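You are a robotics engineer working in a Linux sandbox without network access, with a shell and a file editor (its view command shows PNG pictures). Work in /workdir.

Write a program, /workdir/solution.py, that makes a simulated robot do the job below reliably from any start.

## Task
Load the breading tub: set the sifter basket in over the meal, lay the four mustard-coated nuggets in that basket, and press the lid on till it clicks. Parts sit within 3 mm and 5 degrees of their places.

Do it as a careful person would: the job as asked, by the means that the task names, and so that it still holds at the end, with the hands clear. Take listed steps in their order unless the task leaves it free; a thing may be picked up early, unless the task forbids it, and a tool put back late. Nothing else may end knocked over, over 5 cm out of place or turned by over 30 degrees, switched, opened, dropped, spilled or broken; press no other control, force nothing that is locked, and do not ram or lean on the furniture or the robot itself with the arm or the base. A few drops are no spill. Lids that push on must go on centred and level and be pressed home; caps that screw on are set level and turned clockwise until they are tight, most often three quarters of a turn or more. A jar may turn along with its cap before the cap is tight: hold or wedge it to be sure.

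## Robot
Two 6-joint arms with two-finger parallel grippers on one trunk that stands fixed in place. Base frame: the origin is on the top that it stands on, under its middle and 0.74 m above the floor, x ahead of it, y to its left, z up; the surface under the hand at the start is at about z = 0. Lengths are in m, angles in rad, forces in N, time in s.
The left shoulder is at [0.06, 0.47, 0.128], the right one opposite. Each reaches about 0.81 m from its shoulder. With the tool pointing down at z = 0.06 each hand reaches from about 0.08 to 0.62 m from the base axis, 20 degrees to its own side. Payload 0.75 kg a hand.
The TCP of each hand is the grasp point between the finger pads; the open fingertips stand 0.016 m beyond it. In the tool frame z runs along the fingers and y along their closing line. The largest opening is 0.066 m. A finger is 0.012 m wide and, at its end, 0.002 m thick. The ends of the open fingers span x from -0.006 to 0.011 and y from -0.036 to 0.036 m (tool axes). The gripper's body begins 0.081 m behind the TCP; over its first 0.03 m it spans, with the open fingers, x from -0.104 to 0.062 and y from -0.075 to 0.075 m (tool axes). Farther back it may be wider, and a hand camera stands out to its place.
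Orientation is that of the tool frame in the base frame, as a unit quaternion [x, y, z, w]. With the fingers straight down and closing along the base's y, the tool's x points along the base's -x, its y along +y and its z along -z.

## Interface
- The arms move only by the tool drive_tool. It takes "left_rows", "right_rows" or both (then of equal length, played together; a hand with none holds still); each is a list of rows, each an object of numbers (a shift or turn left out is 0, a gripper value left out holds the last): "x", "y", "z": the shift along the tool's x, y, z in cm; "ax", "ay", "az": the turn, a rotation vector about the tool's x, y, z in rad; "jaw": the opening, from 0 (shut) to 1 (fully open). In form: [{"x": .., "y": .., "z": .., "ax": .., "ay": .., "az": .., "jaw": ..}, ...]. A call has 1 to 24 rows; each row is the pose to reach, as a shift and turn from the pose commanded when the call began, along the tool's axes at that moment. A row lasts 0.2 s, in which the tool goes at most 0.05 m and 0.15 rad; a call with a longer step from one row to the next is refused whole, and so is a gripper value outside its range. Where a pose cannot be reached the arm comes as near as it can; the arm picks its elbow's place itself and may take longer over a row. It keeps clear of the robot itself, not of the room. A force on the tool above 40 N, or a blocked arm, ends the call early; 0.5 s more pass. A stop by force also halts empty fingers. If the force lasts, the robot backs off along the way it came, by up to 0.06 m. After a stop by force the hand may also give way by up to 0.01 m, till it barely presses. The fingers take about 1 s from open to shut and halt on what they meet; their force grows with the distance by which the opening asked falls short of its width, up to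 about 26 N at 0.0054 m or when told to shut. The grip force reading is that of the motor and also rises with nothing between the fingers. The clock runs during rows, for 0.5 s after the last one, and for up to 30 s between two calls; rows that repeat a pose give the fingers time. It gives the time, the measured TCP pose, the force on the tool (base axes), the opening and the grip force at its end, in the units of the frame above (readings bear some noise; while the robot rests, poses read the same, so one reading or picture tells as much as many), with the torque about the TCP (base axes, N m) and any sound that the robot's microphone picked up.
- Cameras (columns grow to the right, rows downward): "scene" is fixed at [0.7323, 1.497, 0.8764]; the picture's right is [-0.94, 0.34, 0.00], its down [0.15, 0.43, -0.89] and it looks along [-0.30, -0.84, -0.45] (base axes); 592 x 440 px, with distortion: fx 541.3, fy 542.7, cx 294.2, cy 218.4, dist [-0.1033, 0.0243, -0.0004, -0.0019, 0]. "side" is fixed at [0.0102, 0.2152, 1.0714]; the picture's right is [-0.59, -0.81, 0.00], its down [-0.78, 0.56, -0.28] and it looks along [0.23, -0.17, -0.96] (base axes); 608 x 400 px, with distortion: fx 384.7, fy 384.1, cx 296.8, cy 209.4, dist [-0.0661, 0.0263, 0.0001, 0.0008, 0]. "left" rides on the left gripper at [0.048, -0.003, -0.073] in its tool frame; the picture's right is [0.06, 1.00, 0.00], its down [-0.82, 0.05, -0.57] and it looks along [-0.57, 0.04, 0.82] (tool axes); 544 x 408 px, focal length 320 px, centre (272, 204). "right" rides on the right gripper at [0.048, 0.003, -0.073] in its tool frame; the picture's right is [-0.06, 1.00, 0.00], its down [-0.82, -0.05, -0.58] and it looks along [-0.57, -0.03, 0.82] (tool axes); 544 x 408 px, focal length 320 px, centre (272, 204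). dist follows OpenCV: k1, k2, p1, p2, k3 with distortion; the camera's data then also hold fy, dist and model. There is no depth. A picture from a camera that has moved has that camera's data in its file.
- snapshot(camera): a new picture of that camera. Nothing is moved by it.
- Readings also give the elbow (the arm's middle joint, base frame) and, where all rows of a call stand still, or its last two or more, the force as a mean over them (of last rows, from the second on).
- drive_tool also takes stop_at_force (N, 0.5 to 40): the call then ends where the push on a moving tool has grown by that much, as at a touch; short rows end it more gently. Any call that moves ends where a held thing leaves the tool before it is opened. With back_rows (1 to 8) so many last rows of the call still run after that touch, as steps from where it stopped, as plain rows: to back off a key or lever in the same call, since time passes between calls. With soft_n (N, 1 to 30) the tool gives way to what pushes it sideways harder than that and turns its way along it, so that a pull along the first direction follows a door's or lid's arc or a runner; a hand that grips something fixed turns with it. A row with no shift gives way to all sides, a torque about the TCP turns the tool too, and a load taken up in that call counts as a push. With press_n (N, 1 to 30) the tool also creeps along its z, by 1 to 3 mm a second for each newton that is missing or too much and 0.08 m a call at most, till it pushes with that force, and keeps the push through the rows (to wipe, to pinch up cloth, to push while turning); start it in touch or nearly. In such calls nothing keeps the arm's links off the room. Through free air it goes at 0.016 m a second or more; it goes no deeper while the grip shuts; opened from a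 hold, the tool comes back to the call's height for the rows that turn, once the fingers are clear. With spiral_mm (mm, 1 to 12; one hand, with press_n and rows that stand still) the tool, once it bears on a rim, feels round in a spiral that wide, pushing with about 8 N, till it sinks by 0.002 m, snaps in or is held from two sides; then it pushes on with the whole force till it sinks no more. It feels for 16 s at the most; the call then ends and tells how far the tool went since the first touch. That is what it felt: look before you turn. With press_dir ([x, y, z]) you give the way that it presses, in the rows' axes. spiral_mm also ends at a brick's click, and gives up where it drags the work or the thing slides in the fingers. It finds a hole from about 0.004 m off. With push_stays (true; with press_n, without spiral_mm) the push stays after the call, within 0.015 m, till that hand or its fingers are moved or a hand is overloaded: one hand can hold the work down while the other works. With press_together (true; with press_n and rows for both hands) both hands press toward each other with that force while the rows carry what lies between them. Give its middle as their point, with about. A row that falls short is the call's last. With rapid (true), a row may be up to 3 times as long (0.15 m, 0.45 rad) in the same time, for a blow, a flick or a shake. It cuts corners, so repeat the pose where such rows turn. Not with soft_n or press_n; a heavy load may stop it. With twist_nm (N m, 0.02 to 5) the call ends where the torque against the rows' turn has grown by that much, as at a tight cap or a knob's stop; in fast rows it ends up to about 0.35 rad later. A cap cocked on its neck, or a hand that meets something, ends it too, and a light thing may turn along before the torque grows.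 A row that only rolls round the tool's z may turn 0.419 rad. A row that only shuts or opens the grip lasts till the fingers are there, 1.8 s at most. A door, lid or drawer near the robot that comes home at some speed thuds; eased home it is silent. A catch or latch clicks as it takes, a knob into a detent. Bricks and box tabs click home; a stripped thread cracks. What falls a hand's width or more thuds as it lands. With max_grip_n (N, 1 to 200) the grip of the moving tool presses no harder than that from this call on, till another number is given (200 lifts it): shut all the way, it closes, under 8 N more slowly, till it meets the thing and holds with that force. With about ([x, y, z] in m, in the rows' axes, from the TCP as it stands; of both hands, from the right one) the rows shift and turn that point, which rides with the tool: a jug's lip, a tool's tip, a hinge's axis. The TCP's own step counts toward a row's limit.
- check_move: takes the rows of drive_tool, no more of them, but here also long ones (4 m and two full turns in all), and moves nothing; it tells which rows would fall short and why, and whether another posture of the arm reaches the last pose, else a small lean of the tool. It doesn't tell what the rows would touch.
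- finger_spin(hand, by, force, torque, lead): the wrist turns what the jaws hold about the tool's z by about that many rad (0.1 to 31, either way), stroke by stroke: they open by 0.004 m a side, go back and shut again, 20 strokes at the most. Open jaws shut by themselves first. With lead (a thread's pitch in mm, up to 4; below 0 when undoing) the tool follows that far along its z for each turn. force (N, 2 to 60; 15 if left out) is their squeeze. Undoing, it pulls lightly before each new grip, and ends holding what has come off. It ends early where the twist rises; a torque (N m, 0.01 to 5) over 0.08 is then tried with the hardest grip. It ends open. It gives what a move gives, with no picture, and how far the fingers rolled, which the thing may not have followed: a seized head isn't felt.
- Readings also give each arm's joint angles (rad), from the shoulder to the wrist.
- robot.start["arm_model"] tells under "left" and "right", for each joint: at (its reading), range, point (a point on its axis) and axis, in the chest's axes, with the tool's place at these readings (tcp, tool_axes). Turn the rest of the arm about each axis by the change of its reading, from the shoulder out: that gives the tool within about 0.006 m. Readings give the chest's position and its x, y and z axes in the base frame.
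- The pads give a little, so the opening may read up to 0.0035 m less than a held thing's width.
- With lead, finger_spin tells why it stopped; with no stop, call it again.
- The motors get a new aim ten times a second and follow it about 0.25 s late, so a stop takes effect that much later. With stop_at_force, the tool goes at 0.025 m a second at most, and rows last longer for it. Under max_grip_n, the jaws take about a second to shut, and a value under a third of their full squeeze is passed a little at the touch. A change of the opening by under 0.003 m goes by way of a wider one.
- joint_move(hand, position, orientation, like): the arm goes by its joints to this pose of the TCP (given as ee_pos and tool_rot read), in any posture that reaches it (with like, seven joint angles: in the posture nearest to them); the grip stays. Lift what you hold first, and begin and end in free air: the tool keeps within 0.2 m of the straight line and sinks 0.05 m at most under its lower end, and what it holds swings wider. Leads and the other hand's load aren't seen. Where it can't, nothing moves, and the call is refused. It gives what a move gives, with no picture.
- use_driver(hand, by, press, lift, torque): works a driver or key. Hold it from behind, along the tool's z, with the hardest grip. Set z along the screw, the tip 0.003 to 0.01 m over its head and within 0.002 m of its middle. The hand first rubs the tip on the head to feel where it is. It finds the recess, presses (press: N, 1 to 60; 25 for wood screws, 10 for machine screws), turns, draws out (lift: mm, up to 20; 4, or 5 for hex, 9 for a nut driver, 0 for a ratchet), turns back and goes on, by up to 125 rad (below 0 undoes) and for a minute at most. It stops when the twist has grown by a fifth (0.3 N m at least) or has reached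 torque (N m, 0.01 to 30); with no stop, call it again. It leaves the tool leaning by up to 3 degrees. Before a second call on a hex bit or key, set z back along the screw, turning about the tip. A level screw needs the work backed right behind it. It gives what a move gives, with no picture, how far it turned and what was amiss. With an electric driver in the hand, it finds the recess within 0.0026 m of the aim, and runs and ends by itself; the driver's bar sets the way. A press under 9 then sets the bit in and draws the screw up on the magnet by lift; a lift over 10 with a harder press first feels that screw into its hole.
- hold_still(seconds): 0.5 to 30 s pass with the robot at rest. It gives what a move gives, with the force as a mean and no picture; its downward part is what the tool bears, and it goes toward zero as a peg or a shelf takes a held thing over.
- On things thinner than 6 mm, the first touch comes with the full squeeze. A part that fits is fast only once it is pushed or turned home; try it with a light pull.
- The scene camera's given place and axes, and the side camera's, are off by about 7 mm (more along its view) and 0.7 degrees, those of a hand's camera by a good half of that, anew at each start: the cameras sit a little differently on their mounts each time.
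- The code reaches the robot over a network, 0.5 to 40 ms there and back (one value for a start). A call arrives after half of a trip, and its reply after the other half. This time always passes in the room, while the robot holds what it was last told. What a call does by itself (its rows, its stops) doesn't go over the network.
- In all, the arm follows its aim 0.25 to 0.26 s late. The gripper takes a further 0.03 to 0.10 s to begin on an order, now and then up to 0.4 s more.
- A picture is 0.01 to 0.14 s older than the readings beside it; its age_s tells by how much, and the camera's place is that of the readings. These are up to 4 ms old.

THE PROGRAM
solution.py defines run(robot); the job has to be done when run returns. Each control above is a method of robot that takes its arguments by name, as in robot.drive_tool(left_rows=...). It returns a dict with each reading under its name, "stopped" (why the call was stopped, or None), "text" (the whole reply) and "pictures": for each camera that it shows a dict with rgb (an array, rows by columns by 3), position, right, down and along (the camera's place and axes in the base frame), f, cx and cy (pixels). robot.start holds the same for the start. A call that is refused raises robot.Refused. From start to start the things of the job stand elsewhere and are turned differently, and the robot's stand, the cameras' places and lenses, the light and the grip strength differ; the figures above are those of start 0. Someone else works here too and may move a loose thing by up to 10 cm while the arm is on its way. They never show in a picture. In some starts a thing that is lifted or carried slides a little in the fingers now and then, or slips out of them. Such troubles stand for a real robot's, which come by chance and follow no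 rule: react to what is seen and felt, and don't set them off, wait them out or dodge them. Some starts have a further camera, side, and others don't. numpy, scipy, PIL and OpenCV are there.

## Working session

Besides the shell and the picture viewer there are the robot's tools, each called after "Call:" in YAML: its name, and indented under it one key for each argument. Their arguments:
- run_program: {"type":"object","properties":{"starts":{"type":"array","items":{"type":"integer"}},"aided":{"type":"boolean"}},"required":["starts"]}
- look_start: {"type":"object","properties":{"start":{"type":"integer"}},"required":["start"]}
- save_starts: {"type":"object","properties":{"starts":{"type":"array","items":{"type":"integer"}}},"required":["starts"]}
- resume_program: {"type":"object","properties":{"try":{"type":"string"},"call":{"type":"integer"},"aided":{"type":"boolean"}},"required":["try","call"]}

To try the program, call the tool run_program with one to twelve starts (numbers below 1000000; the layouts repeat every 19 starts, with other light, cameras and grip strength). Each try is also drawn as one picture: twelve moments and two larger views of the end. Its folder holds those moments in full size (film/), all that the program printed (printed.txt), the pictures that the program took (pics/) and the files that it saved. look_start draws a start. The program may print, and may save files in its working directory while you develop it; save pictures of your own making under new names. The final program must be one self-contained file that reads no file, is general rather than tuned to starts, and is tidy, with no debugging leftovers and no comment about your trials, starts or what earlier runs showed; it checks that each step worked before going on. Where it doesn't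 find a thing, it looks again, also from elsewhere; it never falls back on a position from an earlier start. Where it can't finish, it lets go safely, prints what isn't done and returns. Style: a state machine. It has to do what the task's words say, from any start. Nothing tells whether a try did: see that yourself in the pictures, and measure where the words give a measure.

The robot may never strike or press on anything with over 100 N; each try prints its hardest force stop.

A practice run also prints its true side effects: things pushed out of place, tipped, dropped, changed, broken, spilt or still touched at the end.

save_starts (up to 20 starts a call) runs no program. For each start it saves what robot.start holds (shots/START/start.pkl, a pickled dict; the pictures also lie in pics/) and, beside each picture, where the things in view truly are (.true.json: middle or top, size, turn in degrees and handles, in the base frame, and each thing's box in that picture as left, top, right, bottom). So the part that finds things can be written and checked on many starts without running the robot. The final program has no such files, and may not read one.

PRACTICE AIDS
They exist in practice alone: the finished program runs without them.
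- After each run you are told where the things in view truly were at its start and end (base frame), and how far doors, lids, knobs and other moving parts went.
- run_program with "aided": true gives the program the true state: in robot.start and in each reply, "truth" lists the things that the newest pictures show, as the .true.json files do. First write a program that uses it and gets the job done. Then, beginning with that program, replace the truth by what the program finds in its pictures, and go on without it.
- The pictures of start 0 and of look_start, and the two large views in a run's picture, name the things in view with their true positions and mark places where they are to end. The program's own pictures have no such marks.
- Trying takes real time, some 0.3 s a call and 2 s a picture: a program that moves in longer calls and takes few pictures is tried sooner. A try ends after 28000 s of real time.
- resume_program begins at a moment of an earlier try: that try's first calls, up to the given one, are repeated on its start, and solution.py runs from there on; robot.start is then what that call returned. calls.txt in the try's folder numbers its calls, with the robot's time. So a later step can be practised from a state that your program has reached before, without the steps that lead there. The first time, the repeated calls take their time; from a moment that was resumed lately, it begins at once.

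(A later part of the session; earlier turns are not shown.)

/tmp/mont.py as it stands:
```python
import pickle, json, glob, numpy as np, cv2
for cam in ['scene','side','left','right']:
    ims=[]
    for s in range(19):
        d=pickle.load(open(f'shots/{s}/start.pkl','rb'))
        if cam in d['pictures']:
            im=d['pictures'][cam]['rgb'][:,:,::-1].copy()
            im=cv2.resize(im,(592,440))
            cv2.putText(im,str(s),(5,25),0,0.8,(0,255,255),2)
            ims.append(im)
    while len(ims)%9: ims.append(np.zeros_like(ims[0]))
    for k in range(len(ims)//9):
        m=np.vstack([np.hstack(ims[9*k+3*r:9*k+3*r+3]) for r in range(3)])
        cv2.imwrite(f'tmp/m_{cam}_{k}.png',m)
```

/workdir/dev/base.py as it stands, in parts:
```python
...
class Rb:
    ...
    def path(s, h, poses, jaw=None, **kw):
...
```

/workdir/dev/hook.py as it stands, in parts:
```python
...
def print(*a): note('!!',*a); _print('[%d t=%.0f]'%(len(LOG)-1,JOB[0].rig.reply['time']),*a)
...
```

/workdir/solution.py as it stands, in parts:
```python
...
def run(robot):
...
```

Call:
run_program:
  starts: [2024,2025,2026,2027,2028,2029,2030,2031,2032,2033]

```text
start 2024: the program ran to its end; ended at 452 s after 313 calls; force stops 0; side effects: none; picture: runs/047_start2024/film.png
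truly, at the start (base frame, m): breading tub middle [0.397, -0.022, 0.046], turned 84.0 degrees; sifter basket middle [0.394, 0.216, 0.032], turned -107.0 degrees; mustard-coated catfish nugget middle [0.36, -0.359, 0.016], turned -35.0 degrees; mustard-coated catfish nugget middle [0.281, -0.354, 0.016], turned 16.0 degrees; mustard-coated catfish nugget middle [0.181, -0.319, 0.011], turned 136.0 degrees; mustard-coated catfish nugget middle [0.499, -0.348, 0.011], turned -16.0 degrees; breading tub lid middle [0.383, 0.447, 0.028], turned -79.0 degrees; square glass dish middle [0.355, -0.305, 0.014], turned -90.0 degrees; breading tub leaflet middle [0.61, -0.026, 0.133], turned -90.0 degrees; green drying board middle [0.362, 0.303, 0.004], turned -89.0 degrees
truly, at the end (base frame, m): breading tub middle [0.398, -0.024, 0.046], turned 85.0 degrees; sifter basket middle [0.398, -0.024, 0.062], turned -123.0 degrees; mustard-coated catfish nugget middle [0.407, -0.067, 0.053], turned -35.0 degrees; mustard-coated catfish nugget middle [0.446, -0.014, 0.053], turned -56.0 degrees; mustard-coated catfish nugget middle [0.393, 0.024, 0.053], turned 170.0 degrees; mustard-coated catfish nugget middle [0.358, -0.029, 0.053], turned -44.0 degrees; breading tub lid middle [0.398, -0.024, 0.104], turned -158.0 degrees; square glass dish middle [0.355, -0.305, 0.014], turned -90.0 degrees; green drying board middle [0.362, 0.303, 0.004], turned -89.0 degrees
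LAY_NUGGET: the right hand was stopped in row 5 (right hand): the held thing left the tool; the commanded pose is now the measured one

start 2025: the program ran to its end; ended at 455 s after 295 calls; force stops 0; side effects: none; picture: runs/047_start2025/film.png
truly, at the start (base frame, m): breading tub middle [0.191, -0.105, 0.046], turned -66.0 degrees; sifter basket middle [0.343, 0.152, 0.032], turned -94.0 degrees; mustard-coated catfish nugget middle [0.443, -0.201, 0.011], turned -130.0 degrees; mustard-coated catfish nugget middle [0.19, -0.353, 0.011], turned 134.0 degrees; mustard-coated catfish nugget middle [0.413, -0.071, 0.011], turned 164.0 degrees; mustard-coated catfish nugget middle [0.493, -0.403, 0.011], turned 89.0 degrees; breading tub lid middle [0.314, 0.42, 0.027], turned 61.0 degrees; green drying board middle [0.35, 0.257, 0.004], turned -94.0 degrees; square glass dish middle [0.355, -0.355, 0.014], turned -90.0 degrees; breading tub leaflet middle [0.607, -0.123, 0.133], turned -87.0 degrees
truly, at the end (base frame, m): breading tub middle [0.19, -0.103, 0.046], turned -66.0 degrees; sifter basket middle [0.19, -0.105, 0.062], turned -124.0 degrees; mustard-coated catfish nugget middle [0.171, -0.065, 0.053], turned -99.0 degrees; mustard-coated catfish nugget middle [0.149, -0.125, 0.053], turned 153.0 degrees; mustard-coated catfish nugget middle [0.21, -0.144, 0.053], turned 171.0 degrees; mustard-coated catfish nugget middle [0.23, -0.081, 0.053], turned -101.0 degrees; breading tub lid middle [0.19, -0.103, 0.104], turned -8.0 degrees; square glass dish middle [0.355, -0.355, 0.014], turned -90.0 degrees; green drying board middle [0.35, 0.257, 0.004], turned -94.0 degrees; breading tub leaflet middle [0.607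, -0.123, 0.133], turned -87.0 degrees

start 2026: the program ran to its end; ended at 398 s after 278 calls; force stops 0; side effects: none; picture: runs/047_start2026/film.png
truly, at the start (base frame, m): breading tub middle [0.232, -0.132, 0.046], turned -177.0 degrees; sifter basket middle [0.271, 0.155, 0.032], turned 85.0 degrees; mustard-coated catfish nugget middle [0.451, -0.376, 0.011], turned -93.0 degrees; mustard-coated catfish nugget middle [0.312, -0.531, 0.011], turned -138.0 degrees; mustard-coated catfish nugget middle [0.376, -0.19, 0.011], turned -7.0 degrees; mustard-coated catfish nugget middle [0.175, -0.354, 0.011], turned -35.0 degrees; breading tub lid middle [0.333, 0.425, 0.027], turned -138.0 degrees; square glass dish middle [0.305, -0.355, 0.014], turned -90.0 degrees; breading tub leaflet middle [0.561, -0.103, 0.133], turned -85.0 degrees; green drying board middle [0.3, 0.246, 0.004], turned -88.0 degrees
truly, at the end (base frame, m): breading tub middle [0.233, -0.131, 0.046], turned -178.0 degrees; sifter basket middle [0.234, -0.132, 0.062], turned 46.0 degrees; mustard-coated catfish nugget middle [0.218, -0.087, 0.053], turned -15.0 degrees; mustard-coated catfish nugget middle [0.278, -0.116, 0.053], turned -30.0 degrees; mustard-coated catfish nugget middle [0.191, -0.147, 0.053], turned -89.0 degrees; breading tub lid middle [0.233, -0.131, 0.104], turned 139.0 degrees; square glass dish middle [0.305, -0.355, 0.014], turned -90.0 degrees; green drying board middle [0.3, 0.246, 0.004], turned -88.0 degrees; breading tub leaflet middle [0.561, -0.103, 0.133], turned -85.0 degrees

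start 2027: the program ran to its end; ended at 526 s after 349 calls; force stops 0; side effects: none; picture: runs/047_start2027/film.png
truly, at the start (base frame, m): breading tub middle [0.264, 0.024, 0.046], turned -178.0 degrees; sifter basket middle [0.232, 0.269, 0.031], turned 0.0 degrees; mustard-coated catfish nugget middle [0.284, -0.108, 0.011], turned -80.0 degrees; mustard-coated catfish nugget middle [0.221, -0.324, 0.011], turned 159.0 degrees; mustard-coated catfish nugget middle [0.411, 0.04, 0.011], turned -76.0 degrees; mustard-coated catfish nugget middle [0.325, -0.386, 0.011], turned 59.0 degrees; breading tub lid middle [0.343, 0.49, 0.028], turned 11.0 degrees; green drying board middle [0.347, 0.345, 0.004], turned -90.0 degrees; square glass dish middle [0.355, -0.255, 0.014], turned -90.0 degrees; breading tub leaflet middle [0.607, -0.099, 0.133], turned -89.0 degrees
truly, at the end (base frame, m): breading tub middle [0.263, 0.023, 0.046], turned -178.0 degrees; sifter basket middle [0.263, 0.025, 0.062], turned -15.0 degrees; mustard-coated catfish nugget middle [0.245, 0.07, 0.053], turned -1.0 degrees; mustard-coated catfish nugget middle [0.286, -0.018, 0.053], turned 171.0 degrees; mustard-coated catfish nugget middle [0.227, 0.008, 0.053], turned -20.0 degrees; mustard-coated catfish nugget middle [0.299, 0.042, 0.053], turned 85.0 degrees; breading tub lid middle [0.263, 0.023, 0.104], turned -59.0 degrees; green drying board middle [0.347, 0.345, 0.004], turned -90.0 degrees; square glass dish middle [0.355, -0.255, 0.014], turned -90.0 degrees; breading tub leaflet middle [0.607, -0.099, 0.133], turned -89.0 degrees
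LAY_NUGGET: the basket isn't where it was

start 2028: the program ran to its end; ended at 429 s after 293 calls; force stops 0; side effects: none; picture: runs/047_start2028/film.png
truly, at the start (base frame, m): breading tub middle [0.254, -0.102, 0.046], turned 154.0 degrees; sifter basket middle [0.379, 0.245, 0.032], turned -90.0 degrees; mustard-coated catfish nugget middle [0.295, -0.286, 0.016], turned 121.0 degrees; mustard-coated catfish nugget middle [0.419, -0.532, 0.011], turned 42.0 degrees; mustard-coated catfish nugget middle [0.453, -0.203, 0.011], turned 88.0 degrees; mustard-coated catfish nugget middle [0.326, -0.422, 0.016], turned -139.0 degrees; breading tub lid middle [0.368, 0.454, 0.028], turned -94.0 degrees; square glass dish middle [0.355, -0.355, 0.014], turned -90.0 degrees; breading tub leaflet middle [0.612, -0.121, 0.133], turned -91.0 degrees; green drying board middle [0.354, 0.264, 0.004], turned -90.0 degrees
truly, at the end (base frame, m): breading tub middle [0.253, -0.104, 0.046], turned 155.0 degrees; sifter basket middle [0.254, -0.104, 0.062], turned -125.0 degrees; mustard-coated catfish nugget middle [0.21, -0.117, 0.053], turned 147.0 degrees; mustard-coated catfish nugget middle [0.244, -0.064, 0.053], turned 153.0 degrees; mustard-coated catfish nugget middle [0.265, -0.147, 0.053], turned 154.0 degrees; mustard-coated catfish nugget middle [0.298, -0.094, 0.053], turned -59.0 degrees; breading tub lid middle [0.253, -0.104, 0.104], turned -159.0 degrees; square glass dish middle [0.355, -0.355, 0.014], turned -90.0 degrees; green drying board middle [0.354, 0.264, 0.004], turned -90.0 degrees; breading tub leaflet middle [0.612, -0.121, 0.133], turned -91.0 degrees
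TAKE_NUGGET: the nugget isn't where it was

start 2029: the program ran to its end; ended at 637 s after 436 calls; force stops 0; side effects: none; picture: runs/047_start2029/film.png
truly, at the start (base frame, m): breading tub middle [0.332, -0.094, 0.046], turned 83.0 degrees; sifter basket middle [0.213, 0.147, 0.032], turned -75.0 degrees; mustard-coated catfish nugget middle [0.153, -0.056, 0.011], turned 115.0 degrees; mustard-coated catfish nugget middle [0.3, -0.293, 0.016], turned -111.0 degrees; mustard-coated catfish nugget middle [0.447, -0.385, 0.011], turned 172.0 degrees; mustard-coated catfish nugget middle [0.179, -0.447, 0.011], turned -175.0 degrees; breading tub lid middle [0.325, 0.422, 0.028], turned -127.0 degrees; square glass dish middle [0.305, -0.355, 0.014], turned -90.0 degrees; breading tub leaflet middle [0.566, -0.086, 0.133], turned -92.0 degrees; green drying board middle [0.299, 0.283, 0.004], turned -86.0 degrees
truly, at the end (base frame, m): breading tub middle [0.332, -0.095, 0.046], turned 84.0 degrees; sifter basket middle [0.332, -0.094, 0.062], turned -134.0 degrees; mustard-coated catfish nugget middle [0.337, -0.142, 0.053], turned 148.0 degrees; mustard-coated catfish nugget middle [0.376, -0.086, 0.053], turned 138.0 degrees; mustard-coated catfish nugget middle [0.325, -0.05, 0.053], turned 147.0 degrees; mustard-coated catfish nugget middle [0.29, -0.101, 0.053], turned -53.0 degrees; breading tub lid middle [0.332, -0.095, 0.104], turned 163.0 degrees; square glass dish middle [0.31, -0.358, 0.014], turned -87.0 degrees; green drying board middle [0.299, 0.283, 0.004], turned -86.0 degrees; breading tub leaflet middle [0.566, -0.086, 0.133], turned -92.0 degrees
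SET_BASKET: the held basket isn't to be seen
SET_BASKET: the held basket isn't to be seen
SET_BASKET: the held basket isn't to be seen
LAY_NUGGET: the right hand was stopped in row 4 (right hand): the held thing left the tool; the commanded pose is now the measured one
LAY_NUGGET: the right hand was stopped in row 4 (right hand): the held thing left the tool; the commanded pose is now the measured one

start 2030: the program ran to its end; ended at 441 s after 308 calls; force stops 0; side effects: none; picture: runs/047_start2030/film.png
truly, at the start (base frame, m): breading tub middle [0.271, -0.066, 0.046], turned 173.0 degrees; sifter basket middle [0.224, 0.175, 0.032], turned 17.0 degrees; mustard-coated catfish nugget middle [0.265, -0.263, 0.016], turned -82.0 degrees; mustard-coated catfish nugget middle [0.38, -0.442, 0.011], turned -74.0 degrees; mustard-coated catfish nugget middle [0.288, -0.343, 0.016], turned -50.0 degrees; mustard-coated catfish nugget middle [0.171, -0.233, 0.011], turned 94.0 degrees; breading tub lid middle [0.306, 0.486, 0.028], turned -68.0 degrees; square glass dish middle [0.305, -0.305, 0.014], turned -90.0 degrees; breading tub leaflet middle [0.567, -0.014, 0.133], turned -88.0 degrees; green drying board middle [0.311, 0.324, 0.004], turned -84.0 degrees
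truly, at the end (base frame, m): breading tub middle [0.272, -0.068, 0.046], turned 173.0 degrees; sifter basket middle [0.271, -0.067, 0.062], turned 10.0 degrees; mustard-coated catfish nugget middle [0.317, -0.056, 0.053], turned -37.0 degrees; mustard-coated catfish nugget middle [0.261, -0.027, 0.053], turned -104.0 degrees; mustard-coated catfish nugget middle [0.23, -0.078, 0.053], turned -66.0 degrees; mustard-coated catfish nugget middle [0.279, -0.111, 0.053], turned 152.0 degrees; breading tub lid middle [0.272, -0.068, 0.104], turned -141.0 degrees; green drying board middle [0.311, 0.324, 0.004], turned -84.0 degrees; square glass dish middle [0.305, -0.305, 0.014], turned -90.0 degrees

start 2031: the program ran to its end; ended at 413 s after 296 calls; force stops 0; side effects: none; picture: runs/047_start2031/film.png
truly, at the start (base frame, m): breading tub middle [0.257, -0.101, 0.046], turned 12.0 degrees; sifter basket middle [0.318, 0.125, 0.032], turned 8.0 degrees; mustard-coated catfish nugget middle [0.405, -0.383, 0.016], turned 84.0 degrees; mustard-coated catfish nugget middle [0.3, -0.348, 0.016], turned 95.0 degrees; mustard-coated catfish nugget middle [0.485, -0.382, 0.011], turned 90.0 degrees; breading tub lid middle [0.301, 0.398, 0.028], turned 92.0 degrees; square glass dish middle [0.353, -0.366, 0.014], turned -91.0 degrees; green drying board middle [0.336, 0.267, 0.004], turned -80.0 degrees; breading tub leaflet middle [0.612, -0.042, 0.133], turned -95.0 degrees
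truly, at the end (base frame, m): breading tub middle [0.257, -0.102, 0.046], turned 12.0 degrees; sifter basket middle [0.257, -0.102, 0.062], turned -5.0 degrees; mustard-coated catfish nugget middle [0.248, -0.06, 0.053], turned 61.0 degrees; mustard-coated catfish nugget middle [0.214, -0.108, 0.053], turned 147.0 degrees; mustard-coated catfish nugget middle [0.265, -0.147, 0.053], turned 146.0 degrees; mustard-coated catfish nugget middle [0.301, -0.092, 0.053], turned -120.0 degrees; breading tub lid middle [0.257, -0.102, 0.104], turned 45.0 degrees; square glass dish middle [0.353, -0.366, 0.014], turned -91.0 degrees; green drying board middle [0.336, 0.267, 0.004], turned -80.0 degrees

start 2032: the program ran to its end; ended at 430 s after 290 calls; force stops 0; side effects: none; picture: runs/047_start2032/film.png
truly, at the start (base frame, m): breading tub middle [0.313, -0.029, 0.046], turned 4.0 degrees; sifter basket middle [0.304, 0.234, 0.032], turned -93.0 degrees; mustard-coated catfish nugget middle [0.177, -0.283, 0.011], turned -177.0 degrees; mustard-coated catfish nugget middle [0.181, -0.15, 0.011], turned 170.0 degrees; mustard-coated catfish nugget middle [0.367, -0.233, 0.016], turned 0.0 degrees; mustard-coated catfish nugget middle [0.443, -0.295, 0.011], turned 34.0 degrees; breading tub lid middle [0.348, 0.53, 0.027], turned -39.0 degrees; square glass dish middle [0.305, -0.255, 0.014], turned -90.0 degrees; breading tub leaflet middle [0.555, 0.015, 0.133], turned -87.0 degrees; green drying board middle [0.309, 0.339, 0.004], turned -93.0 degrees
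truly, at the end (base frame, m): breading tub middle [0.313, -0.029, 0.046], turned 4.0 degrees; sifter basket middle [0.313, -0.031, 0.062], turned -107.0 degrees; mustard-coated catfish nugget middle [0.272, -0.042, 0.053], turned 151.0 degrees; mustard-coated catfish nugget middle [0.298, 0.012, 0.053], turned 156.0 degrees; mustard-coated catfish nugget middle [0.354, -0.017, 0.053], turned 59.0 degrees; breading tub lid middle [0.313, -0.029, 0.104], turned -109.0 degrees; green drying board middle [0.309, 0.339, 0.004], turned -93.0 degrees; square glass dish middle [0.305, -0.255, 0.014], turned -90.0 degrees

start 2033: the program ran to its end; ended at 398 s after 276 calls; force stops 0; side effects: none; picture: runs/047_start2033/film.png
truly, at the start (base frame, m): breading tub middle [0.305, -0.096, 0.046], turned -123.0 degrees; sifter basket middle [0.321, 0.143, 0.032], turned 89.0 degrees; mustard-coated catfish nugget middle [0.331, -0.294, 0.016], turned 100.0 degrees; mustard-coated catfish nugget middle [0.178, -0.312, 0.011], turned -85.0 degrees; mustard-coated catfish nugget middle [0.43, -0.318, 0.016], turned -147.0 degrees; mustard-coated catfish nugget middle [0.323, -0.421, 0.016], turned -59.0 degrees; breading tub lid middle [0.302, 0.38, 0.028], turned -88.0 degrees; square glass dish middle [0.355, -0.355, 0.014], turned -90.0 degrees; green drying board middle [0.355, 0.258, 0.004], turned -88.0 degrees; breading tub leaflet middle [0.602, -0.127, 0.133], turned -96.0 degrees
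truly, at the end (base frame, m): breading tub middle [0.305, -0.097, 0.046], turned -123.0 degrees; sifter basket middle [0.305, -0.097, 0.062], turned 79.0 degrees; mustard-coated catfish nugget middle [0.258, -0.102, 0.053], turned 147.0 degrees; mustard-coated catfish nugget middle [0.311, -0.141, 0.053], turned -36.0 degrees; mustard-coated catfish nugget middle [0.301, -0.056, 0.053], turned -114.0 degrees; mustard-coated catfish nugget middle [0.35, -0.09, 0.053], turned -36.0 degrees; breading tub lid middle [0.305, -0.097, 0.104], turned -133.0 degrees; square glass dish middle [0.355, -0.355, 0.014], turned -90.0 degrees; green drying board middle [0.355, 0.258, 0.004], turned -88.0 degrees; breading tub leaflet middle [0.602, -0.127, 0.133], turned -96.0 degrees
```

```bash
cd /workdir && md5sum solution.py tmp/solution_047.py && for s in 2026 2031 2032 2029; do echo "== $s"; cat runs/047_start$s/printed.txt; ls runs/047_start$s; ls runs/047_start$s/pics | grep png | tr '\n' ' '; echo; done; cat mont.py
```

```text
7a1a06b8f3239770ecbcf1b72e08dfcc  solution.py
7a1a06b8f3239770ecbcf1b72e08dfcc  tmp/solution_047.py
== 2026
calls.txt
film
film.png
pics
printed.txt
solution.py
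000_left.png 000_right.png 000_scene.png 000_side.png 002_left.png 007_right.png 012_right.png 014_right.png 020_left.png 023_left.png 025_left.png 041_right.png 045_right.png 047_right.png 050_right.png 052_right.png 054_right.png 056_right.png 059_right.png 061_right.png 063_right.png 065_right.png 068_right.png 070_right.png 080_right.png 083_right.png 085_right.png 088_right.png 092_right.png 094_right.png 107_right.png 111_right.png 113_right.png 128_right.png 131_right.png 133_right.png 137_right.png 139_right.png 149_right.png 154_right.png 156_right.png 171_right.png 173_right.png 176_right.png 180_right.png 182_right.png 195_right.png 199_right.png 201_right.png 217_right.png 219_right.png 221_right.png 227_right.png 229_right.png 239_right.png 242_right.png 244_right.png 259_right.png 263_left.png 267_left.png 269_left.png 284_right.png 287_right.png 289_right.png 291_right.png 293_right.png 295_right.png 297_right.png 299_right.png 315_right.png 
== 2031
calls.txt
film
film.png
pics
printed.txt
solution.py
000_left.png 000_right.png 000_scene.png 000_side.png 002_left.png 007_right.png 012_right.png 014_right.png 020_left.png 023_left.png 025_left.png 041_right.png 045_right.png 047_right.png 050_right.png 052_right.png 054_right.png 056_right.png 059_right.png 061_right.png 063_right.png 065_right.png 068_right.png 078_right.png 080_right.png 083_right.png 085_right.png 089_right.png 091_right.png 104_right.png 109_right.png 112_right.png 128_right.png 132_right.png 134_right.png 138_right.png 140_right.png 154_right.png 157_right.png 160_right.png 175_right.png 179_right.png 181_right.png 184_right.png 187_right.png 197_right.png 200_right.png 202_right.png 216_right.png 220_right.png 222_right.png 225_right.png 227_right.png 243_right.png 245_right.png 249_right.png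 251_right.png 261_right.png 265_right.png 267_right.png 281_right.png 285_left.png 287_left.png 289_left.png 305_right.png 308_right.png 311_right.png 313_right.png 315_right.png 317_right.png 319_right.png 334_right.png 
== 2032
calls.txt
film
film.png
pics
printed.txt
solution.py
000_left.png 000_right.png 000_scene.png 000_side.png 002_left.png 007_right.png 013_right.png 015_right.png 021_left.png 024_left.png 026_left.png 041_right.png 045_right.png 047_right.png 049_right.png 052_right.png 054_right.png 056_right.png 058_right.png 061_right.png 063_right.png 065_right.png 075_right.png 079_right.png 081_right.png 084_right.png 089_right.png 091_right.png 102_right.png 106_right.png 108_right.png 125_right.png 127_right.png 130_right.png 133_right.png 136_right.png 146_right.png 148_right.png 151_right.png 165_right.png 168_right.png 170_right.png 176_right.png 178_right.png 188_right.png 194_right.png 196_right.png 212_right.png 215_right.png 217_right.png 219_right.png 225_right.png 227_right.png 241_right.png 243_right.png 247_right.png 250_right.png 260_right.png 264_right.png 266_right.png 280_right.png 284_left.png 286_left.png 289_left.png 301_right.png 305_right.png 307_right.png 309_right.png 311_right.png 313_right.png 328_right.png 
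== 2029
SET_BASKET: the held basket isn't to be seen
SET_BASKET: the held basket isn't to be seen
SET_BASKET: the held basket isn't to be seen
LAY_NUGGET: the right hand was stopped in row 4 (right hand): the held thing left the tool; the commanded pose is now the measured one
LAY_NUGGET: the right hand was stopped in row 4 (right hand): the held thing left the tool; the commanded pose is now the measured one
calls.txt
film
film.png
pics
printed.txt
solution.py
000_left.png 000_right.png 000_scene.png 000_side.png 002_left.png 007_right.png 012_right.png 014_right.png 020_left.png 023_left.png 025_left.png 041_right.png 045_right.png 055_right.png 059_right.png 071_right.png 074_right.png 085_right.png 087_right.png 114_right.png 116_right.png 118_right.png 121_right.png 135_left.png 139_left.png 141_left.png 143_left.png 145_left.png 147_left.png 149_left.png 152_left.png 154_left.png 156_left.png 158_left.png 167_right.png 170_right.png 173_right.png 175_right.png 179_right.png 182_right.png 191_right.png 195_right.png 197_right.png 211_right.png 214_right.png 217_right.png 221_right.png 223_right.png 245_right.png 248_right.png 250_right.png 255_right.png 257_right.png 278_right.png 281_right.png 284_right.png 288_right.png 290_right.png 300_right.png 303_right.png 305_right.png 319_right.png 321_right.png 326_right.png 328_right.png 338_right.png 340_right.png 342_right.png 356_right.png 359_right.png 361_right.png 363_right.png 365_right.png 370_right.png 372_right.png 387_right.png 391_right.png 397_right.png 399_right.png 408_right.png 413_right.png 415_right.png 428_right.png 432_left.png 436_left.png 438_left.png 451_right.png 454_right.png 456_right.png 459_right.png 461_right.png 463_right.png 465_right.png 479_right.png 
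import sys, cv2, numpy as np
# usage: mont.py out cols scale files...
out=sys.argv[1]; cols=int(sys.argv[2]); sc=float(sys.argv[3]); ims=[]
for f in sys.argv[4:]:
    im=cv2.imread(f)
    if ims: im=cv2.resize(im,(ims[0].shape[1],ims[0].shape[0]),interpolation=cv2.INTER_CUBIC if sc>1 else cv2.INTER_AREA)
    else: im=cv2.resize(im,None,fx=sc,fy=sc,interpolation=cv2.INTER_CUBIC if sc>1 else cv2.INTER_AREA)
    cv2.putText(im,f.split('/')[-1][:-4],(4,14),0,0.45,(0,255,255),1)
    ims.append(im)
while len(ims)%cols: ims.append(np.zeros_like(ims[0]))
cv2.imwrite(out,np.vstack([np.hstack(ims[i:i+cols]) for i in range(0,len(ims),cols)]))
```

```bash
cd /workdir && R=runs/047_start; python mont.py tmp/chk047.png 3 0.85 ${R}2026/pics/259_right.png ${R}2031/pics/281_right.png ${R}2032/pics/280_right.png ${R}2026/pics/315_right.png ${R}2031/pics/334_right.png ${R}2032/pics/328_right.png && python mont.py tmp/chk2029.png 4 0.75 $(for n in 041 045 055 059 071 074 085 087 114 116 118 121; do echo ${R}2029/pics/${n}_right.png; done)
```

```text
(no output)
```

View /workdir/tmp/chk047.png

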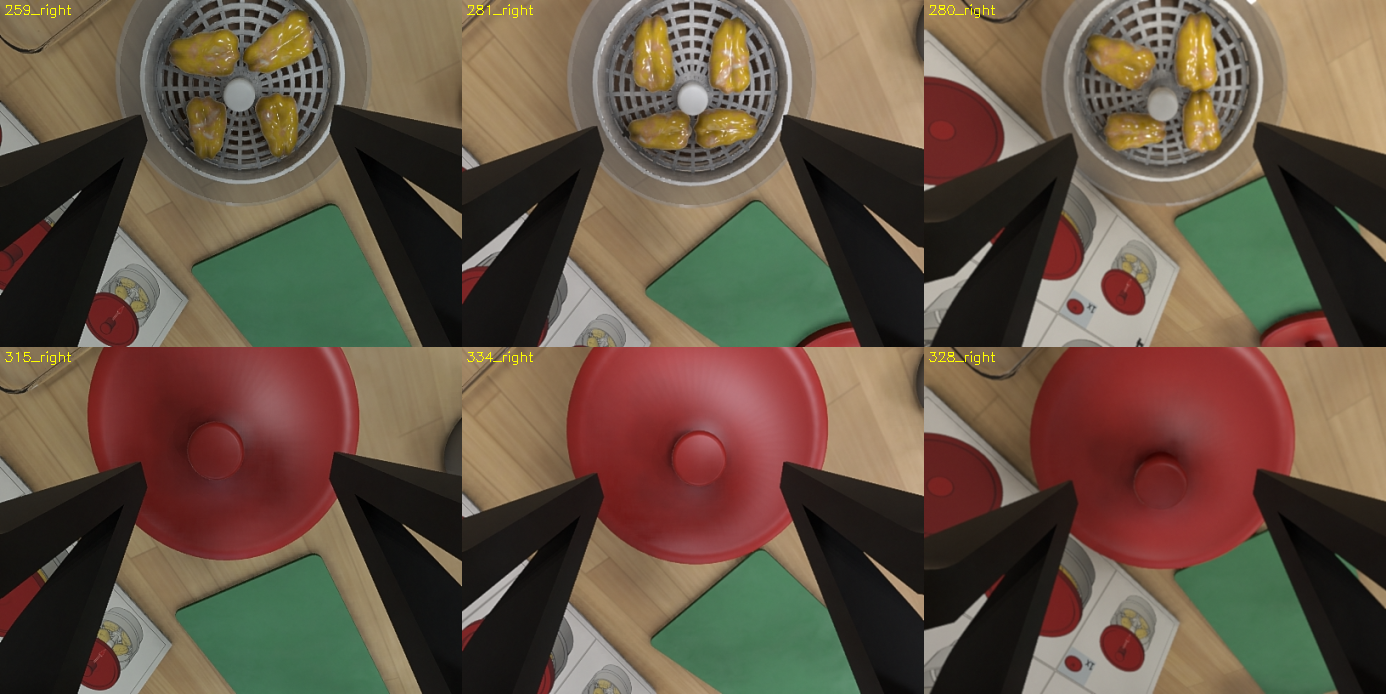

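View /workdir/tmp/chk2029.png

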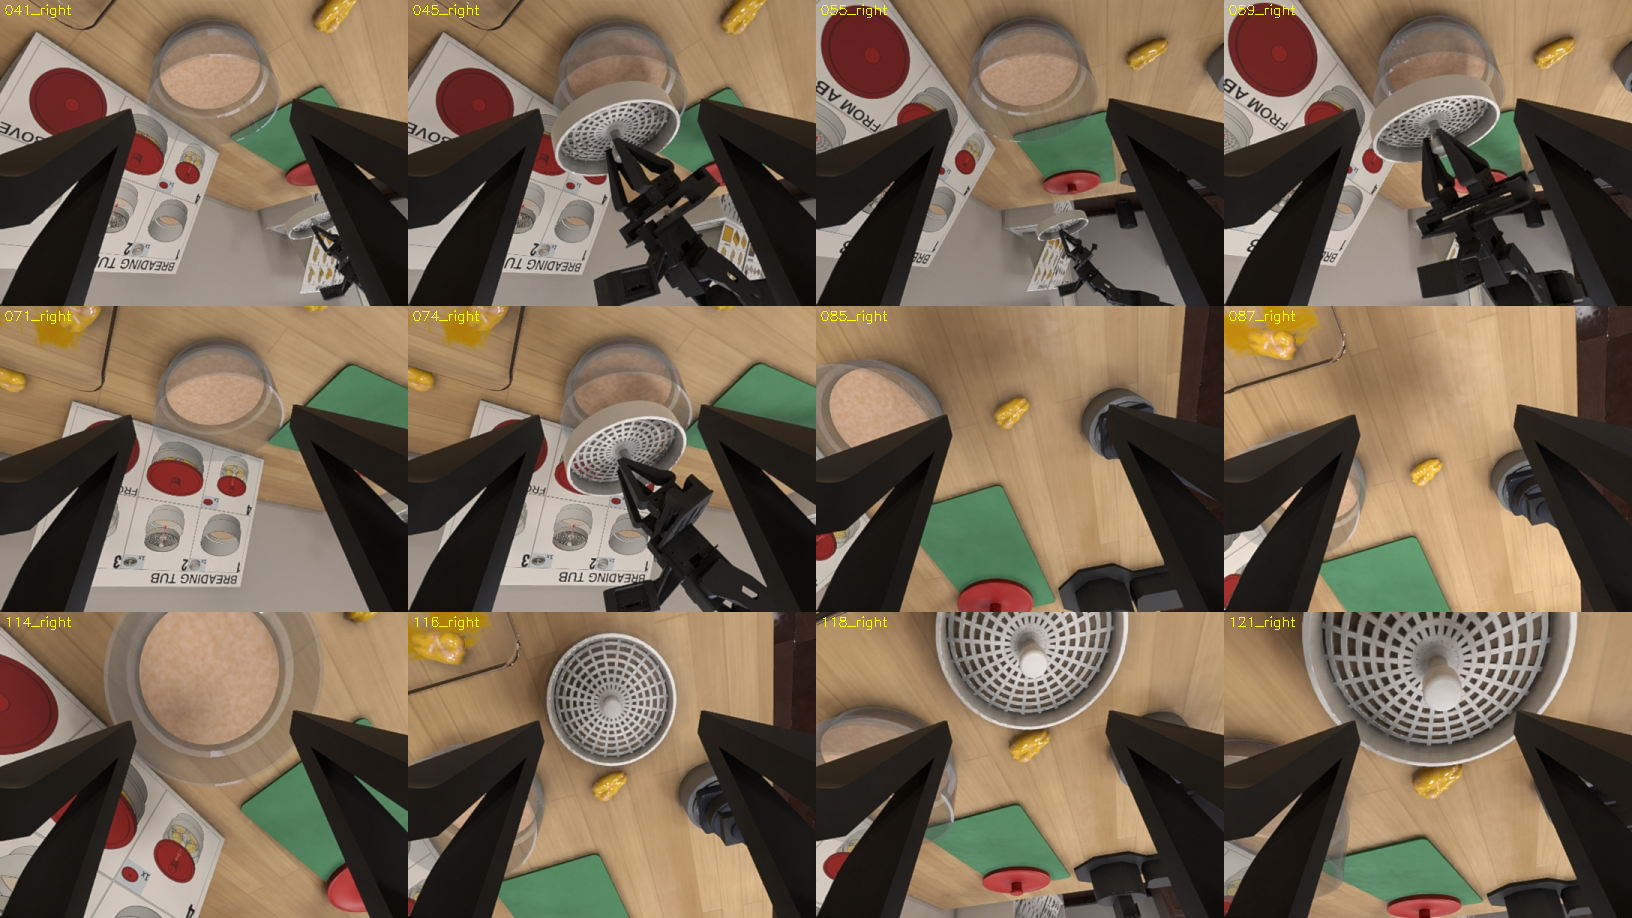

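```bash
cd /workdir && md5sum solution.py && for s in 2024 2025 2026 2027 2028 2029 2030 2031 2032 2033; do echo "$s: not-done lines $(grep -c 'Not done' runs/047_start$s/printed.txt); same file $(cmp -s solution.py runs/047_start$s/solution.py && echo yes || echo no)"; done; tail -5 runs/047_start2029/calls.txt | cut -c1-200
```

```text
7a1a06b8f3239770ecbcf1b72e08dfcc  solution.py
2024: not-done lines 0; same file yes
2025: not-done lines 0; same file yes
2026: not-done lines 0; same file yes
2027: not-done lines 0; same file yes
2028: not-done lines 0; same file yes
2029: not-done lines 0; same file yes
2030: not-done lines 0; same file yes
2031: not-done lines 0; same file yes
2032: not-done lines 0; same file yes
2033: not-done lines 0; same file yes
432 624.7 s drive_tool
433 627.1 s drive_tool
434 627.1 s snapshot
435 636.3 s drive_tool
436 637.4 s drive_tool
```

Call:
run_program:
  starts: [2034,2035,2036,2037,2038,2039,2040,2041,2042]

```text
start 2034: the program ran to its end; ended at 461 s after 312 calls; force stops 0; side effects: none; picture: runs/048_start2034/film.png
truly, at the start (base frame, m): breading tub middle [0.355, 0.015, 0.046], turned -85.0 degrees; sifter basket middle [0.237, 0.257, 0.032], turned 127.0 degrees; mustard-coated catfish nugget middle [0.224, -0.235, 0.011], turned 118.0 degrees; mustard-coated catfish nugget middle [0.491, -0.277, 0.011], turned 32.0 degrees; mustard-coated catfish nugget middle [0.394, -0.196, 0.016], turned 2.0 degrees; mustard-coated catfish nugget middle [0.401, -0.121, 0.011], turned -92.0 degrees; breading tub lid middle [0.321, 0.539, 0.027], turned 15.0 degrees; green drying board middle [0.358, 0.365, 0.004], turned -94.0 degrees; square glass dish middle [0.355, -0.255, 0.014], turned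 -90.0 degrees; breading tub leaflet middle [0.601, -0.01, 0.133], turned -89.0 degrees
truly, at the end (base frame, m): breading tub middle [0.355, 0.017, 0.046], turned -86.0 degrees; sifter basket middle [0.355, 0.017, 0.062], turned 120.0 degrees; mustard-coated catfish nugget middle [0.401, 0.028, 0.053], turned 143.0 degrees; mustard-coated catfish nugget middle [0.364, -0.028, 0.053], turned 138.0 degrees; mustard-coated catfish nugget middle [0.316, 0.008, 0.053], turned -98.0 degrees; breading tub lid middle [0.355, 0.017, 0.104], turned -57.0 degrees; green drying board middle [0.358, 0.365, 0.004], turned -94.0 degrees; square glass dish middle [0.355, -0.255, 0.014], turned -90.0 degrees

start 2035: the program ran to its end; ended at 456 s after 333 calls; force stops 0; side effects: none; picture: runs/048_start2035/film.png
truly, at the start (base frame, m): breading tub middle [0.314, -0.112, 0.046], turned 70.0 degrees; sifter basket middle [0.291, 0.158, 0.032], turned 10.0 degrees; mustard-coated catfish nugget middle [0.228, -0.341, 0.011], turned -5.0 degrees; mustard-coated catfish nugget middle [0.447, -0.525, 0.011], turned -154.0 degrees; mustard-coated catfish nugget middle [0.332, -0.302, 0.016], turned -61.0 degrees; mustard-coated catfish nugget middle [0.333, -0.4, 0.016], turned 176.0 degrees; breading tub lid middle [0.311, 0.404, 0.027], turned 104.0 degrees; square glass dish middle [0.355, -0.355, 0.014], turned -90.0 degrees; green drying board middle [0.373, 0.244, 0.004], turned -87.0 degrees; breading tub leaflet middle [0.617, 0.039, 0.133], turned -88.0 degrees
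truly, at the end (base frame, m): breading tub middle [0.315, -0.111, 0.046], turned 71.0 degrees; sifter basket middle [0.315, -0.111, 0.062], turned -26.0 degrees; mustard-coated catfish nugget middle [0.325, -0.151, 0.053], turned 31.0 degrees; mustard-coated catfish nugget middle [0.305, -0.065, 0.053], turned -25.0 degrees; mustard-coated catfish nugget middle [0.274, -0.12, 0.053], turned -108.0 degrees; mustard-coated catfish nugget middle [0.355, -0.1, 0.053], turned 138.0 degrees; breading tub lid middle [0.315, -0.111, 0.104], turned 30.0 degrees; square glass dish middle [0.355, -0.355, 0.014], turned -90.0 degrees; green drying board middle [0.373, 0.244, 0.004], turned -87.0 degrees
SET_BASKET: the tub has moved

start 2036: the program ran to its end; ended at 475 s after 327 calls; force stops 0; side effects: none; picture: runs/048_start2036/film.png
truly, at the start (base frame, m): breading tub middle [0.386, -0.116, 0.046], turned 73.0 degrees; sifter basket middle [0.363, 0.121, 0.032], turned 164.0 degrees; mustard-coated catfish nugget middle [0.29, -0.283, 0.016], turned 58.0 degrees; mustard-coated catfish nugget middle [0.294, -0.361, 0.016], turned 0.0 degrees; mustard-coated catfish nugget middle [0.383, -0.486, 0.011], turned 7.0 degrees; mustard-coated catfish nugget middle [0.475, -0.284, 0.011], turned 172.0 degrees; breading tub lid middle [0.312, 0.417, 0.026], turned 141.0 degrees; green drying board middle [0.359, 0.241, 0.004], turned -91.0 degrees; square glass dish middle [0.355, -0.355, 0.014], turned -90.0 degrees; breading tub leaflet middle [0.615, -0.095, 0.133], turned -90.0 degrees
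truly, at the end (base frame, m): breading tub middle [0.387, -0.116, 0.046], turned 74.0 degrees; sifter basket middle [0.389, -0.116, 0.062], turned 130.0 degrees; mustard-coated catfish nugget middle [0.393, -0.161, 0.053], turned -135.0 degrees; mustard-coated catfish nugget middle [0.387, -0.07, 0.053], turned -43.0 degrees; mustard-coated catfish nugget middle [0.342, -0.119, 0.053], turned 134.0 degrees; mustard-coated catfish nugget middle [0.434, -0.116, 0.053], turned 83.0 degrees; breading tub lid middle [0.387, -0.116, 0.104], turned 69.0 degrees; square glass dish middle [0.355, -0.355, 0.014], turned -90.0 degrees; green drying board middle [0.359, 0.241, 0.004], turned -91.0 degrees; breading tub leaflet middle [0.615, -0.095, 0.133], turned -90.0 degrees
TAKE_NUGGET: the nugget isn't where it was

start 2037: the program ran to its end; ended at 402 s after 294 calls; force stops 0; side effects: none; picture: runs/048_start2037/film.png
truly, at the start (base frame, m): breading tub middle [0.208, -0.096, 0.046], turned -154.0 degrees; sifter basket middle [0.317, 0.17, 0.032], turned 25.0 degrees; mustard-coated catfish nugget middle [0.346, -0.402, 0.016], turned -102.0 degrees; mustard-coated catfish nugget middle [0.49, -0.365, 0.011], turned 126.0 degrees; mustard-coated catfish nugget middle [0.458, -0.096, 0.011], turned 3.0 degrees; mustard-coated catfish nugget middle [0.221, -0.297, 0.011], turned -73.0 degrees; breading tub lid middle [0.419, 0.457, 0.027], turned 30.0 degrees; square glass dish middle [0.355, -0.355, 0.014], turned -90.0 degrees; green drying board middle [0.369, 0.283, 0.004], turned -94.0 degrees; breading tub leaflet middle [0.617, -0.083, 0.133], turned -89.0 degrees
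truly, at the end (base frame, m): breading tub middle [0.207, -0.096, 0.046], turned -154.0 degrees; sifter basket middle [0.207, -0.096, 0.062], turned -5.0 degrees; mustard-coated catfish nugget middle [0.251, -0.077, 0.053], turned -29.0 degrees; mustard-coated catfish nugget middle [0.224, -0.139, 0.053], turned 163.0 degrees; mustard-coated catfish nugget middle [0.165, -0.113, 0.053], turned 78.0 degrees; mustard-coated catfish nugget middle [0.189, -0.054, 0.053], turned -12.0 degrees; breading tub lid middle [0.207, -0.096, 0.104], turned -47.0 degrees; square glass dish middle [0.355, -0.355, 0.014], turned -90.0 degrees; green drying board middle [0.369, 0.283, 0.004], turned -94.0 degrees; breading tub leaflet middle [0.617, -0.083, 0.133], turned -89.0 degrees
TAKE_NUGGET: the nugget isn't where it was

start 2038: the program ran to its end; ended at 425 s after 297 calls; force stops 0; side effects: none; picture: runs/048_start2038/film.png
truly, at the start (base frame, m): breading tub middle [0.355, -0.095, 0.046], turned -90.0 degrees; sifter basket middle [0.308, 0.122, 0.032], turned 91.0 degrees; mustard-coated catfish nugget middle [0.326, -0.225, 0.011], turned 73.0 degrees; mustard-coated catfish nugget middle [0.502, -0.506, 0.011], turned -167.0 degrees; mustard-coated catfish nugget middle [0.291, -0.319, 0.016], turned 41.0 degrees; mustard-coated catfish nugget middle [0.311, -0.501, 0.011], turned -160.0 degrees; breading tub lid middle [0.281, 0.382, 0.027], turned 54.0 degrees; square glass dish middle [0.355, -0.355, 0.014], turned -90.0 degrees; green drying board middle [0.351, 0.247, 0.004], turned -87.0 degrees; breading tub leaflet middle [0.599, -0.118, 0.133], turned -90.0 degrees
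truly, at the end (base frame, m): breading tub middle [0.355, -0.095, 0.046], turned -91.0 degrees; sifter basket middle [0.356, -0.095, 0.062], turned 63.0 degrees; mustard-coated catfish nugget middle [0.351, -0.053, 0.053], turned 139.0 degrees; mustard-coated catfish nugget middle [0.314, -0.1, 0.053], turned -60.0 degrees; mustard-coated catfish nugget middle [0.36, -0.141, 0.053], turned 149.0 degrees; mustard-coated catfish nugget middle [0.4, -0.093, 0.053], turned -47.0 degrees; breading tub lid middle [0.355, -0.095, 0.104], turned -5.0 degrees; square glass dish middle [0.355, -0.355, 0.014], turned -90.0 degrees; green drying board middle [0.351, 0.247, 0.004], turned -87.0 degrees; breading tub leaflet middle [0.599, -0.118, 0.133], turned -90.0 degrees

start 2039: the program ran to its end; ended at 523 s after 383 calls; force stops 0; side effects: none; picture: runs/048_start2039/film.png
truly, at the start (base frame, m): breading tub middle [0.309, -0.082, 0.046], turned 3.0 degrees; sifter basket middle [0.246, 0.191, 0.032], turned -173.0 degrees; mustard-coated catfish nugget middle [0.153, 0.033, 0.011], turned -15.0 degrees; mustard-coated catfish nugget middle [0.236, -0.29, 0.016], turned 50.0 degrees; mustard-coated catfish nugget middle [0.309, -0.261, 0.016], turned 16.0 degrees; mustard-coated catfish nugget middle [0.178, -0.388, 0.011], turned 17.0 degrees; breading tub lid middle [0.285, 0.46, 0.028], turned 61.0 degrees; breading tub leaflet middle [0.552, 0.058, 0.133], turned -90.0 degrees; square glass dish middle [0.305, -0.305, 0.014], turned -90.0 degrees; green drying board middle [0.304, 0.327, 0.004], turned -89.0 degrees
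truly, at the end (base frame, m): breading tub middle [0.311, -0.084, 0.046], turned 2.0 degrees; sifter basket middle [0.311, -0.085, 0.062], turned -180.0 degrees; mustard-coated catfish nugget middle [0.265, -0.087, 0.053], turned -62.0 degrees; mustard-coated catfish nugget middle [0.316, -0.131, 0.053], turned 142.0 degrees; mustard-coated catfish nugget middle [0.309, -0.04, 0.053], turned -39.0 degrees; mustard-coated catfish nugget middle [0.359, -0.082, 0.053], turned -56.0 degrees; breading tub lid middle [0.311, -0.084, 0.104], turned 2.0 degrees; green drying board middle [0.304, 0.327, 0.004], turned -89.0 degrees; square glass dish middle [0.303, -0.292, 0.014], turned -95.0 degrees; breading tub leaflet middle [0.552, 0.058, 0.133], turned -90.0 degrees
LAY_NUGGET: the right hand was stopped in row 5 (right hand): the held thing left the tool; the commanded pose is now the measured one
LAY_NUGGET: the right hand was stopped in row 5 (right hand): the held thing left the tool; the commanded pose is now the measured one

start 2040: the program ran to its end; ended at 501 s after 346 calls; force stops 0; side effects: none; picture: runs/048_start2040/film.png
truly, at the start (base frame, m): breading tub middle [0.351, 0.019, 0.046], turned -80.0 degrees; sifter basket middle [0.336, 0.231, 0.032], turned 177.0 degrees; mustard-coated catfish nugget middle [0.348, -0.208, 0.016], turned 32.0 degrees; mustard-coated catfish nugget middle [0.15, -0.121, 0.011], turned 46.0 degrees; mustard-coated catfish nugget middle [0.236, -0.319, 0.011], turned -175.0 degrees; mustard-coated catfish nugget middle [0.49, -0.232, 0.011], turned -180.0 degrees; breading tub lid middle [0.315, 0.483, 0.028], turned -111.0 degrees; square glass dish middle [0.355, -0.255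, 0.014], turned -90.0 degrees; green drying board middle [0.342, 0.359, 0.004], turned -92.0 degrees; breading tub leaflet middle [0.601, 0.097, 0.133], turned -97.0 degrees
truly, at the end (base frame, m): breading tub middle [0.352, 0.019, 0.046], turned -80.0 degrees; sifter basket middle [0.353, 0.018, 0.062], turned 155.0 degrees; mustard-coated catfish nugget middle [0.399, 0.041, 0.053], turned 61.0 degrees; mustard-coated catfish nugget middle [0.314, 0.007, 0.053], turned -43.0 degrees; mustard-coated catfish nugget middle [0.335, 0.063, 0.053], turned -159.0 degrees; mustard-coated catfish nugget middle [0.367, -0.024, 0.053], turned 171.0 degrees; breading tub lid middle [0.352, 0.019, 0.104], turned -171.0 degrees; green drying board middle [0.342, 0.359, 0.004], turned -92.0 degrees; square glass dish middle [0.355, -0.255, 0.014], turned -90.0 degrees; breading tub leaflet middle [0.601, 0.097, 0.133], turned -97.0 degrees
TAKE_BASKET: the basket isn't where it was

start 2041: the program ran to its end; ended at 427 s after 308 calls; force stops 0; side effects: none; picture: runs/048_start2041/film.png
truly, at the start (base frame, m): breading tub middle [0.275, -0.06, 0.046], turned -8.0 degrees; sifter basket middle [0.232, 0.19, 0.032], turned -17.0 degrees; mustard-coated catfish nugget middle [0.12, -0.236, 0.011], turned 75.0 degrees; mustard-coated catfish nugget middle [0.359, -0.248, 0.016], turned -92.0 degrees; mustard-coated catfish nugget middle [0.442, -0.329, 0.011], turned 14.0 degrees; mustard-coated catfish nugget middle [0.334, -0.471, 0.011], turned -72.0 degrees; breading tub lid middle [0.33, 0.469, 0.028], turned -170.0 degrees; breading tub leaflet middle [0.558, -0.047, 0.133], turned -89.0 degrees; square glass dish middle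 [0.305, -0.305, 0.014], turned -90.0 degrees; green drying board middle [0.319, 0.318, 0.004], turned -85.0 degrees
truly, at the end (base frame, m): breading tub middle [0.28, -0.061, 0.046], turned -5.0 degrees; sifter basket middle [0.282, -0.062, 0.062], turned -26.0 degrees; mustard-coated catfish nugget middle [0.325, -0.051, 0.053], turned -118.0 degrees; mustard-coated catfish nugget middle [0.292, -0.102, 0.053], turned -25.0 degrees; mustard-coated catfish nugget middle [0.242, -0.072, 0.053], turned -55.0 degrees; mustard-coated catfish nugget middle [0.27, -0.022, 0.053], turned -119.0 degrees; breading tub lid middle [0.28, -0.061, 0.104], turned 119.0 degrees; green drying board middle [0.319, 0.318, 0.004], turned -85.0 degrees; square glass dish middle [0.305, -0.305, 0.014], turned -90.0 degrees; breading tub leaflet middle [0.558, -0.047, 0.133], turned -89.0 degrees

start 2042: the program ran to its end; ended at 472 s after 335 calls; force stops 0; side effects: none; picture: runs/048_start2042/film.png
truly, at the start (base frame, m): breading tub middle [0.299, -0.031, 0.046], turned -177.0 degrees; sifter basket middle [0.258, 0.168, 0.032], turned -95.0 degrees; mustard-coated catfish nugget middle [0.495, -0.28, 0.011], turned 36.0 degrees; mustard-coated catfish nugget middle [0.365, -0.38, 0.016], turned 94.0 degrees; mustard-coated catfish nugget middle [0.26, -0.178, 0.011], turned -61.0 degrees; mustard-coated catfish nugget middle [0.202, -0.309, 0.011], turned 165.0 degrees; breading tub lid middle [0.318, 0.442, 0.028], turned -48.0 degrees; square glass dish middle [0.355, -0.305, 0.014], turned -90.0 degrees; green drying board middle [0.355, 0.29, 0.004], turned -90.0 degrees; breading tub leaflet middle [0.602, 0.017, 0.133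], turned -90.0 degrees
truly, at the end (base frame, m): breading tub middle [0.299, -0.032, 0.046], turned -177.0 degrees; sifter basket middle [0.298, -0.032, 0.062], turned -103.0 degrees; mustard-coated catfish nugget middle [0.288, 0.011, 0.053], turned -10.0 degrees; mustard-coated catfish nugget middle [0.309, -0.075, 0.053], turned 166.0 degrees; mustard-coated catfish nugget middle [0.338, -0.022, 0.053], turned 58.0 degrees; mustard-coated catfish nugget middle [0.255, -0.043, 0.053], turned 135.0 degrees; breading tub lid middle [0.299, -0.032, 0.104], turned -104.0 degrees; square glass dish middle [0.355, -0.305, 0.014], turned -90.0 degrees; green drying board middle [0.355, 0.29, 0.004], turned -90.0 degrees
```

```bash
cd /workdir && md5sum solution.py && python - <<'EOF'
import glob,os,subprocess
out=[]
for s in range(2034,2043):
    d=f'runs/048_start{s}'
    ps=sorted(p for p in glob.glob(d+'/pics/*.png') if not os.path.basename(p).startswith('000'))
    print(s,'Not done' in open(d+'/printed.txt').read(),[os.path.basename(p)[:-4] for p in ps[-16:]])
    # the last look into the tub before the lid is fetched by the left hand
    i=max(k for k,p in enumerate(ps) if 'left' in p)
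    while 'left' in ps[i]: i-=1
    out.append(ps[i])
subprocess.run(['python','mont.py','tmp/chk048.png','3','0.75',*out])
EOF
```

```text
7a1a06b8f3239770ecbcf1b72e08dfcc  solution.py
2034 False ['271_right', '283_right', '285_right', '288_right', '305_left', '308_left', '310_left', '312_left', '325_right', '328_right', '330_right', '332_right', '334_right', '336_right', '339_right', '352_left']
2035 False ['295_right', '297_right', '307_right', '309_right', '311_right', '326_right', '330_left', '333_left', '335_left', '348_right', '351_right', '353_right', '356_right', '358_right', '360_right', '373_right']
2036 False ['296_right', '310_right', '314_left', '317_left', '320_left', '332_right', '336_right', '338_right', '340_right', '342_right', '344_right', '346_right', '348_right', '350_right', '352_right', '366_right']
2037 False ['254_right', '257_right', '259_right', '275_right', '279_left', '281_left', '283_left', '297_right', '300_right', '302_right', '305_right', '307_right', '309_right', '311_right', '313_right', '331_right']
2038 False ['260_right', '264_right', '266_right', '280_right', '284_left', '288_left', '290_left', '304_right', '307_right', '309_right', '311_right', '313_right', '315_right', '317_right', '319_right', '334_right']
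2039 False ['368_left', '371_left', '373_left', '386_right', '390_right', '392_right', '394_right', '396_right', '398_right', '400_right', '402_right', '404_right', '406_right', '408_right', '410_right', '425_right']
2040 False ['304_right', '317_right', '320_right', '323_right', '340_left', '343_left', '345_left', '347_left', '360_right', '363_right', '365_right', '367_right', '369_right', '371_right', '373_right', '388_left']
2041 False ['288_left', '290_left', '293_left', '306_right', '310_right', '312_right', '314_right', '316_right', '318_right', '320_right', '322_right', '324_right', '326_right', '328_right', '330_right', '345_right']
2042 False ['330_right', '334_right', '336_right', '338_right', '340_right', '342_right', '344_right', '346_right', '348_right', '350_right', '352_right', '355_right', '357_right', '359_right', '361_right', '376_right']
```

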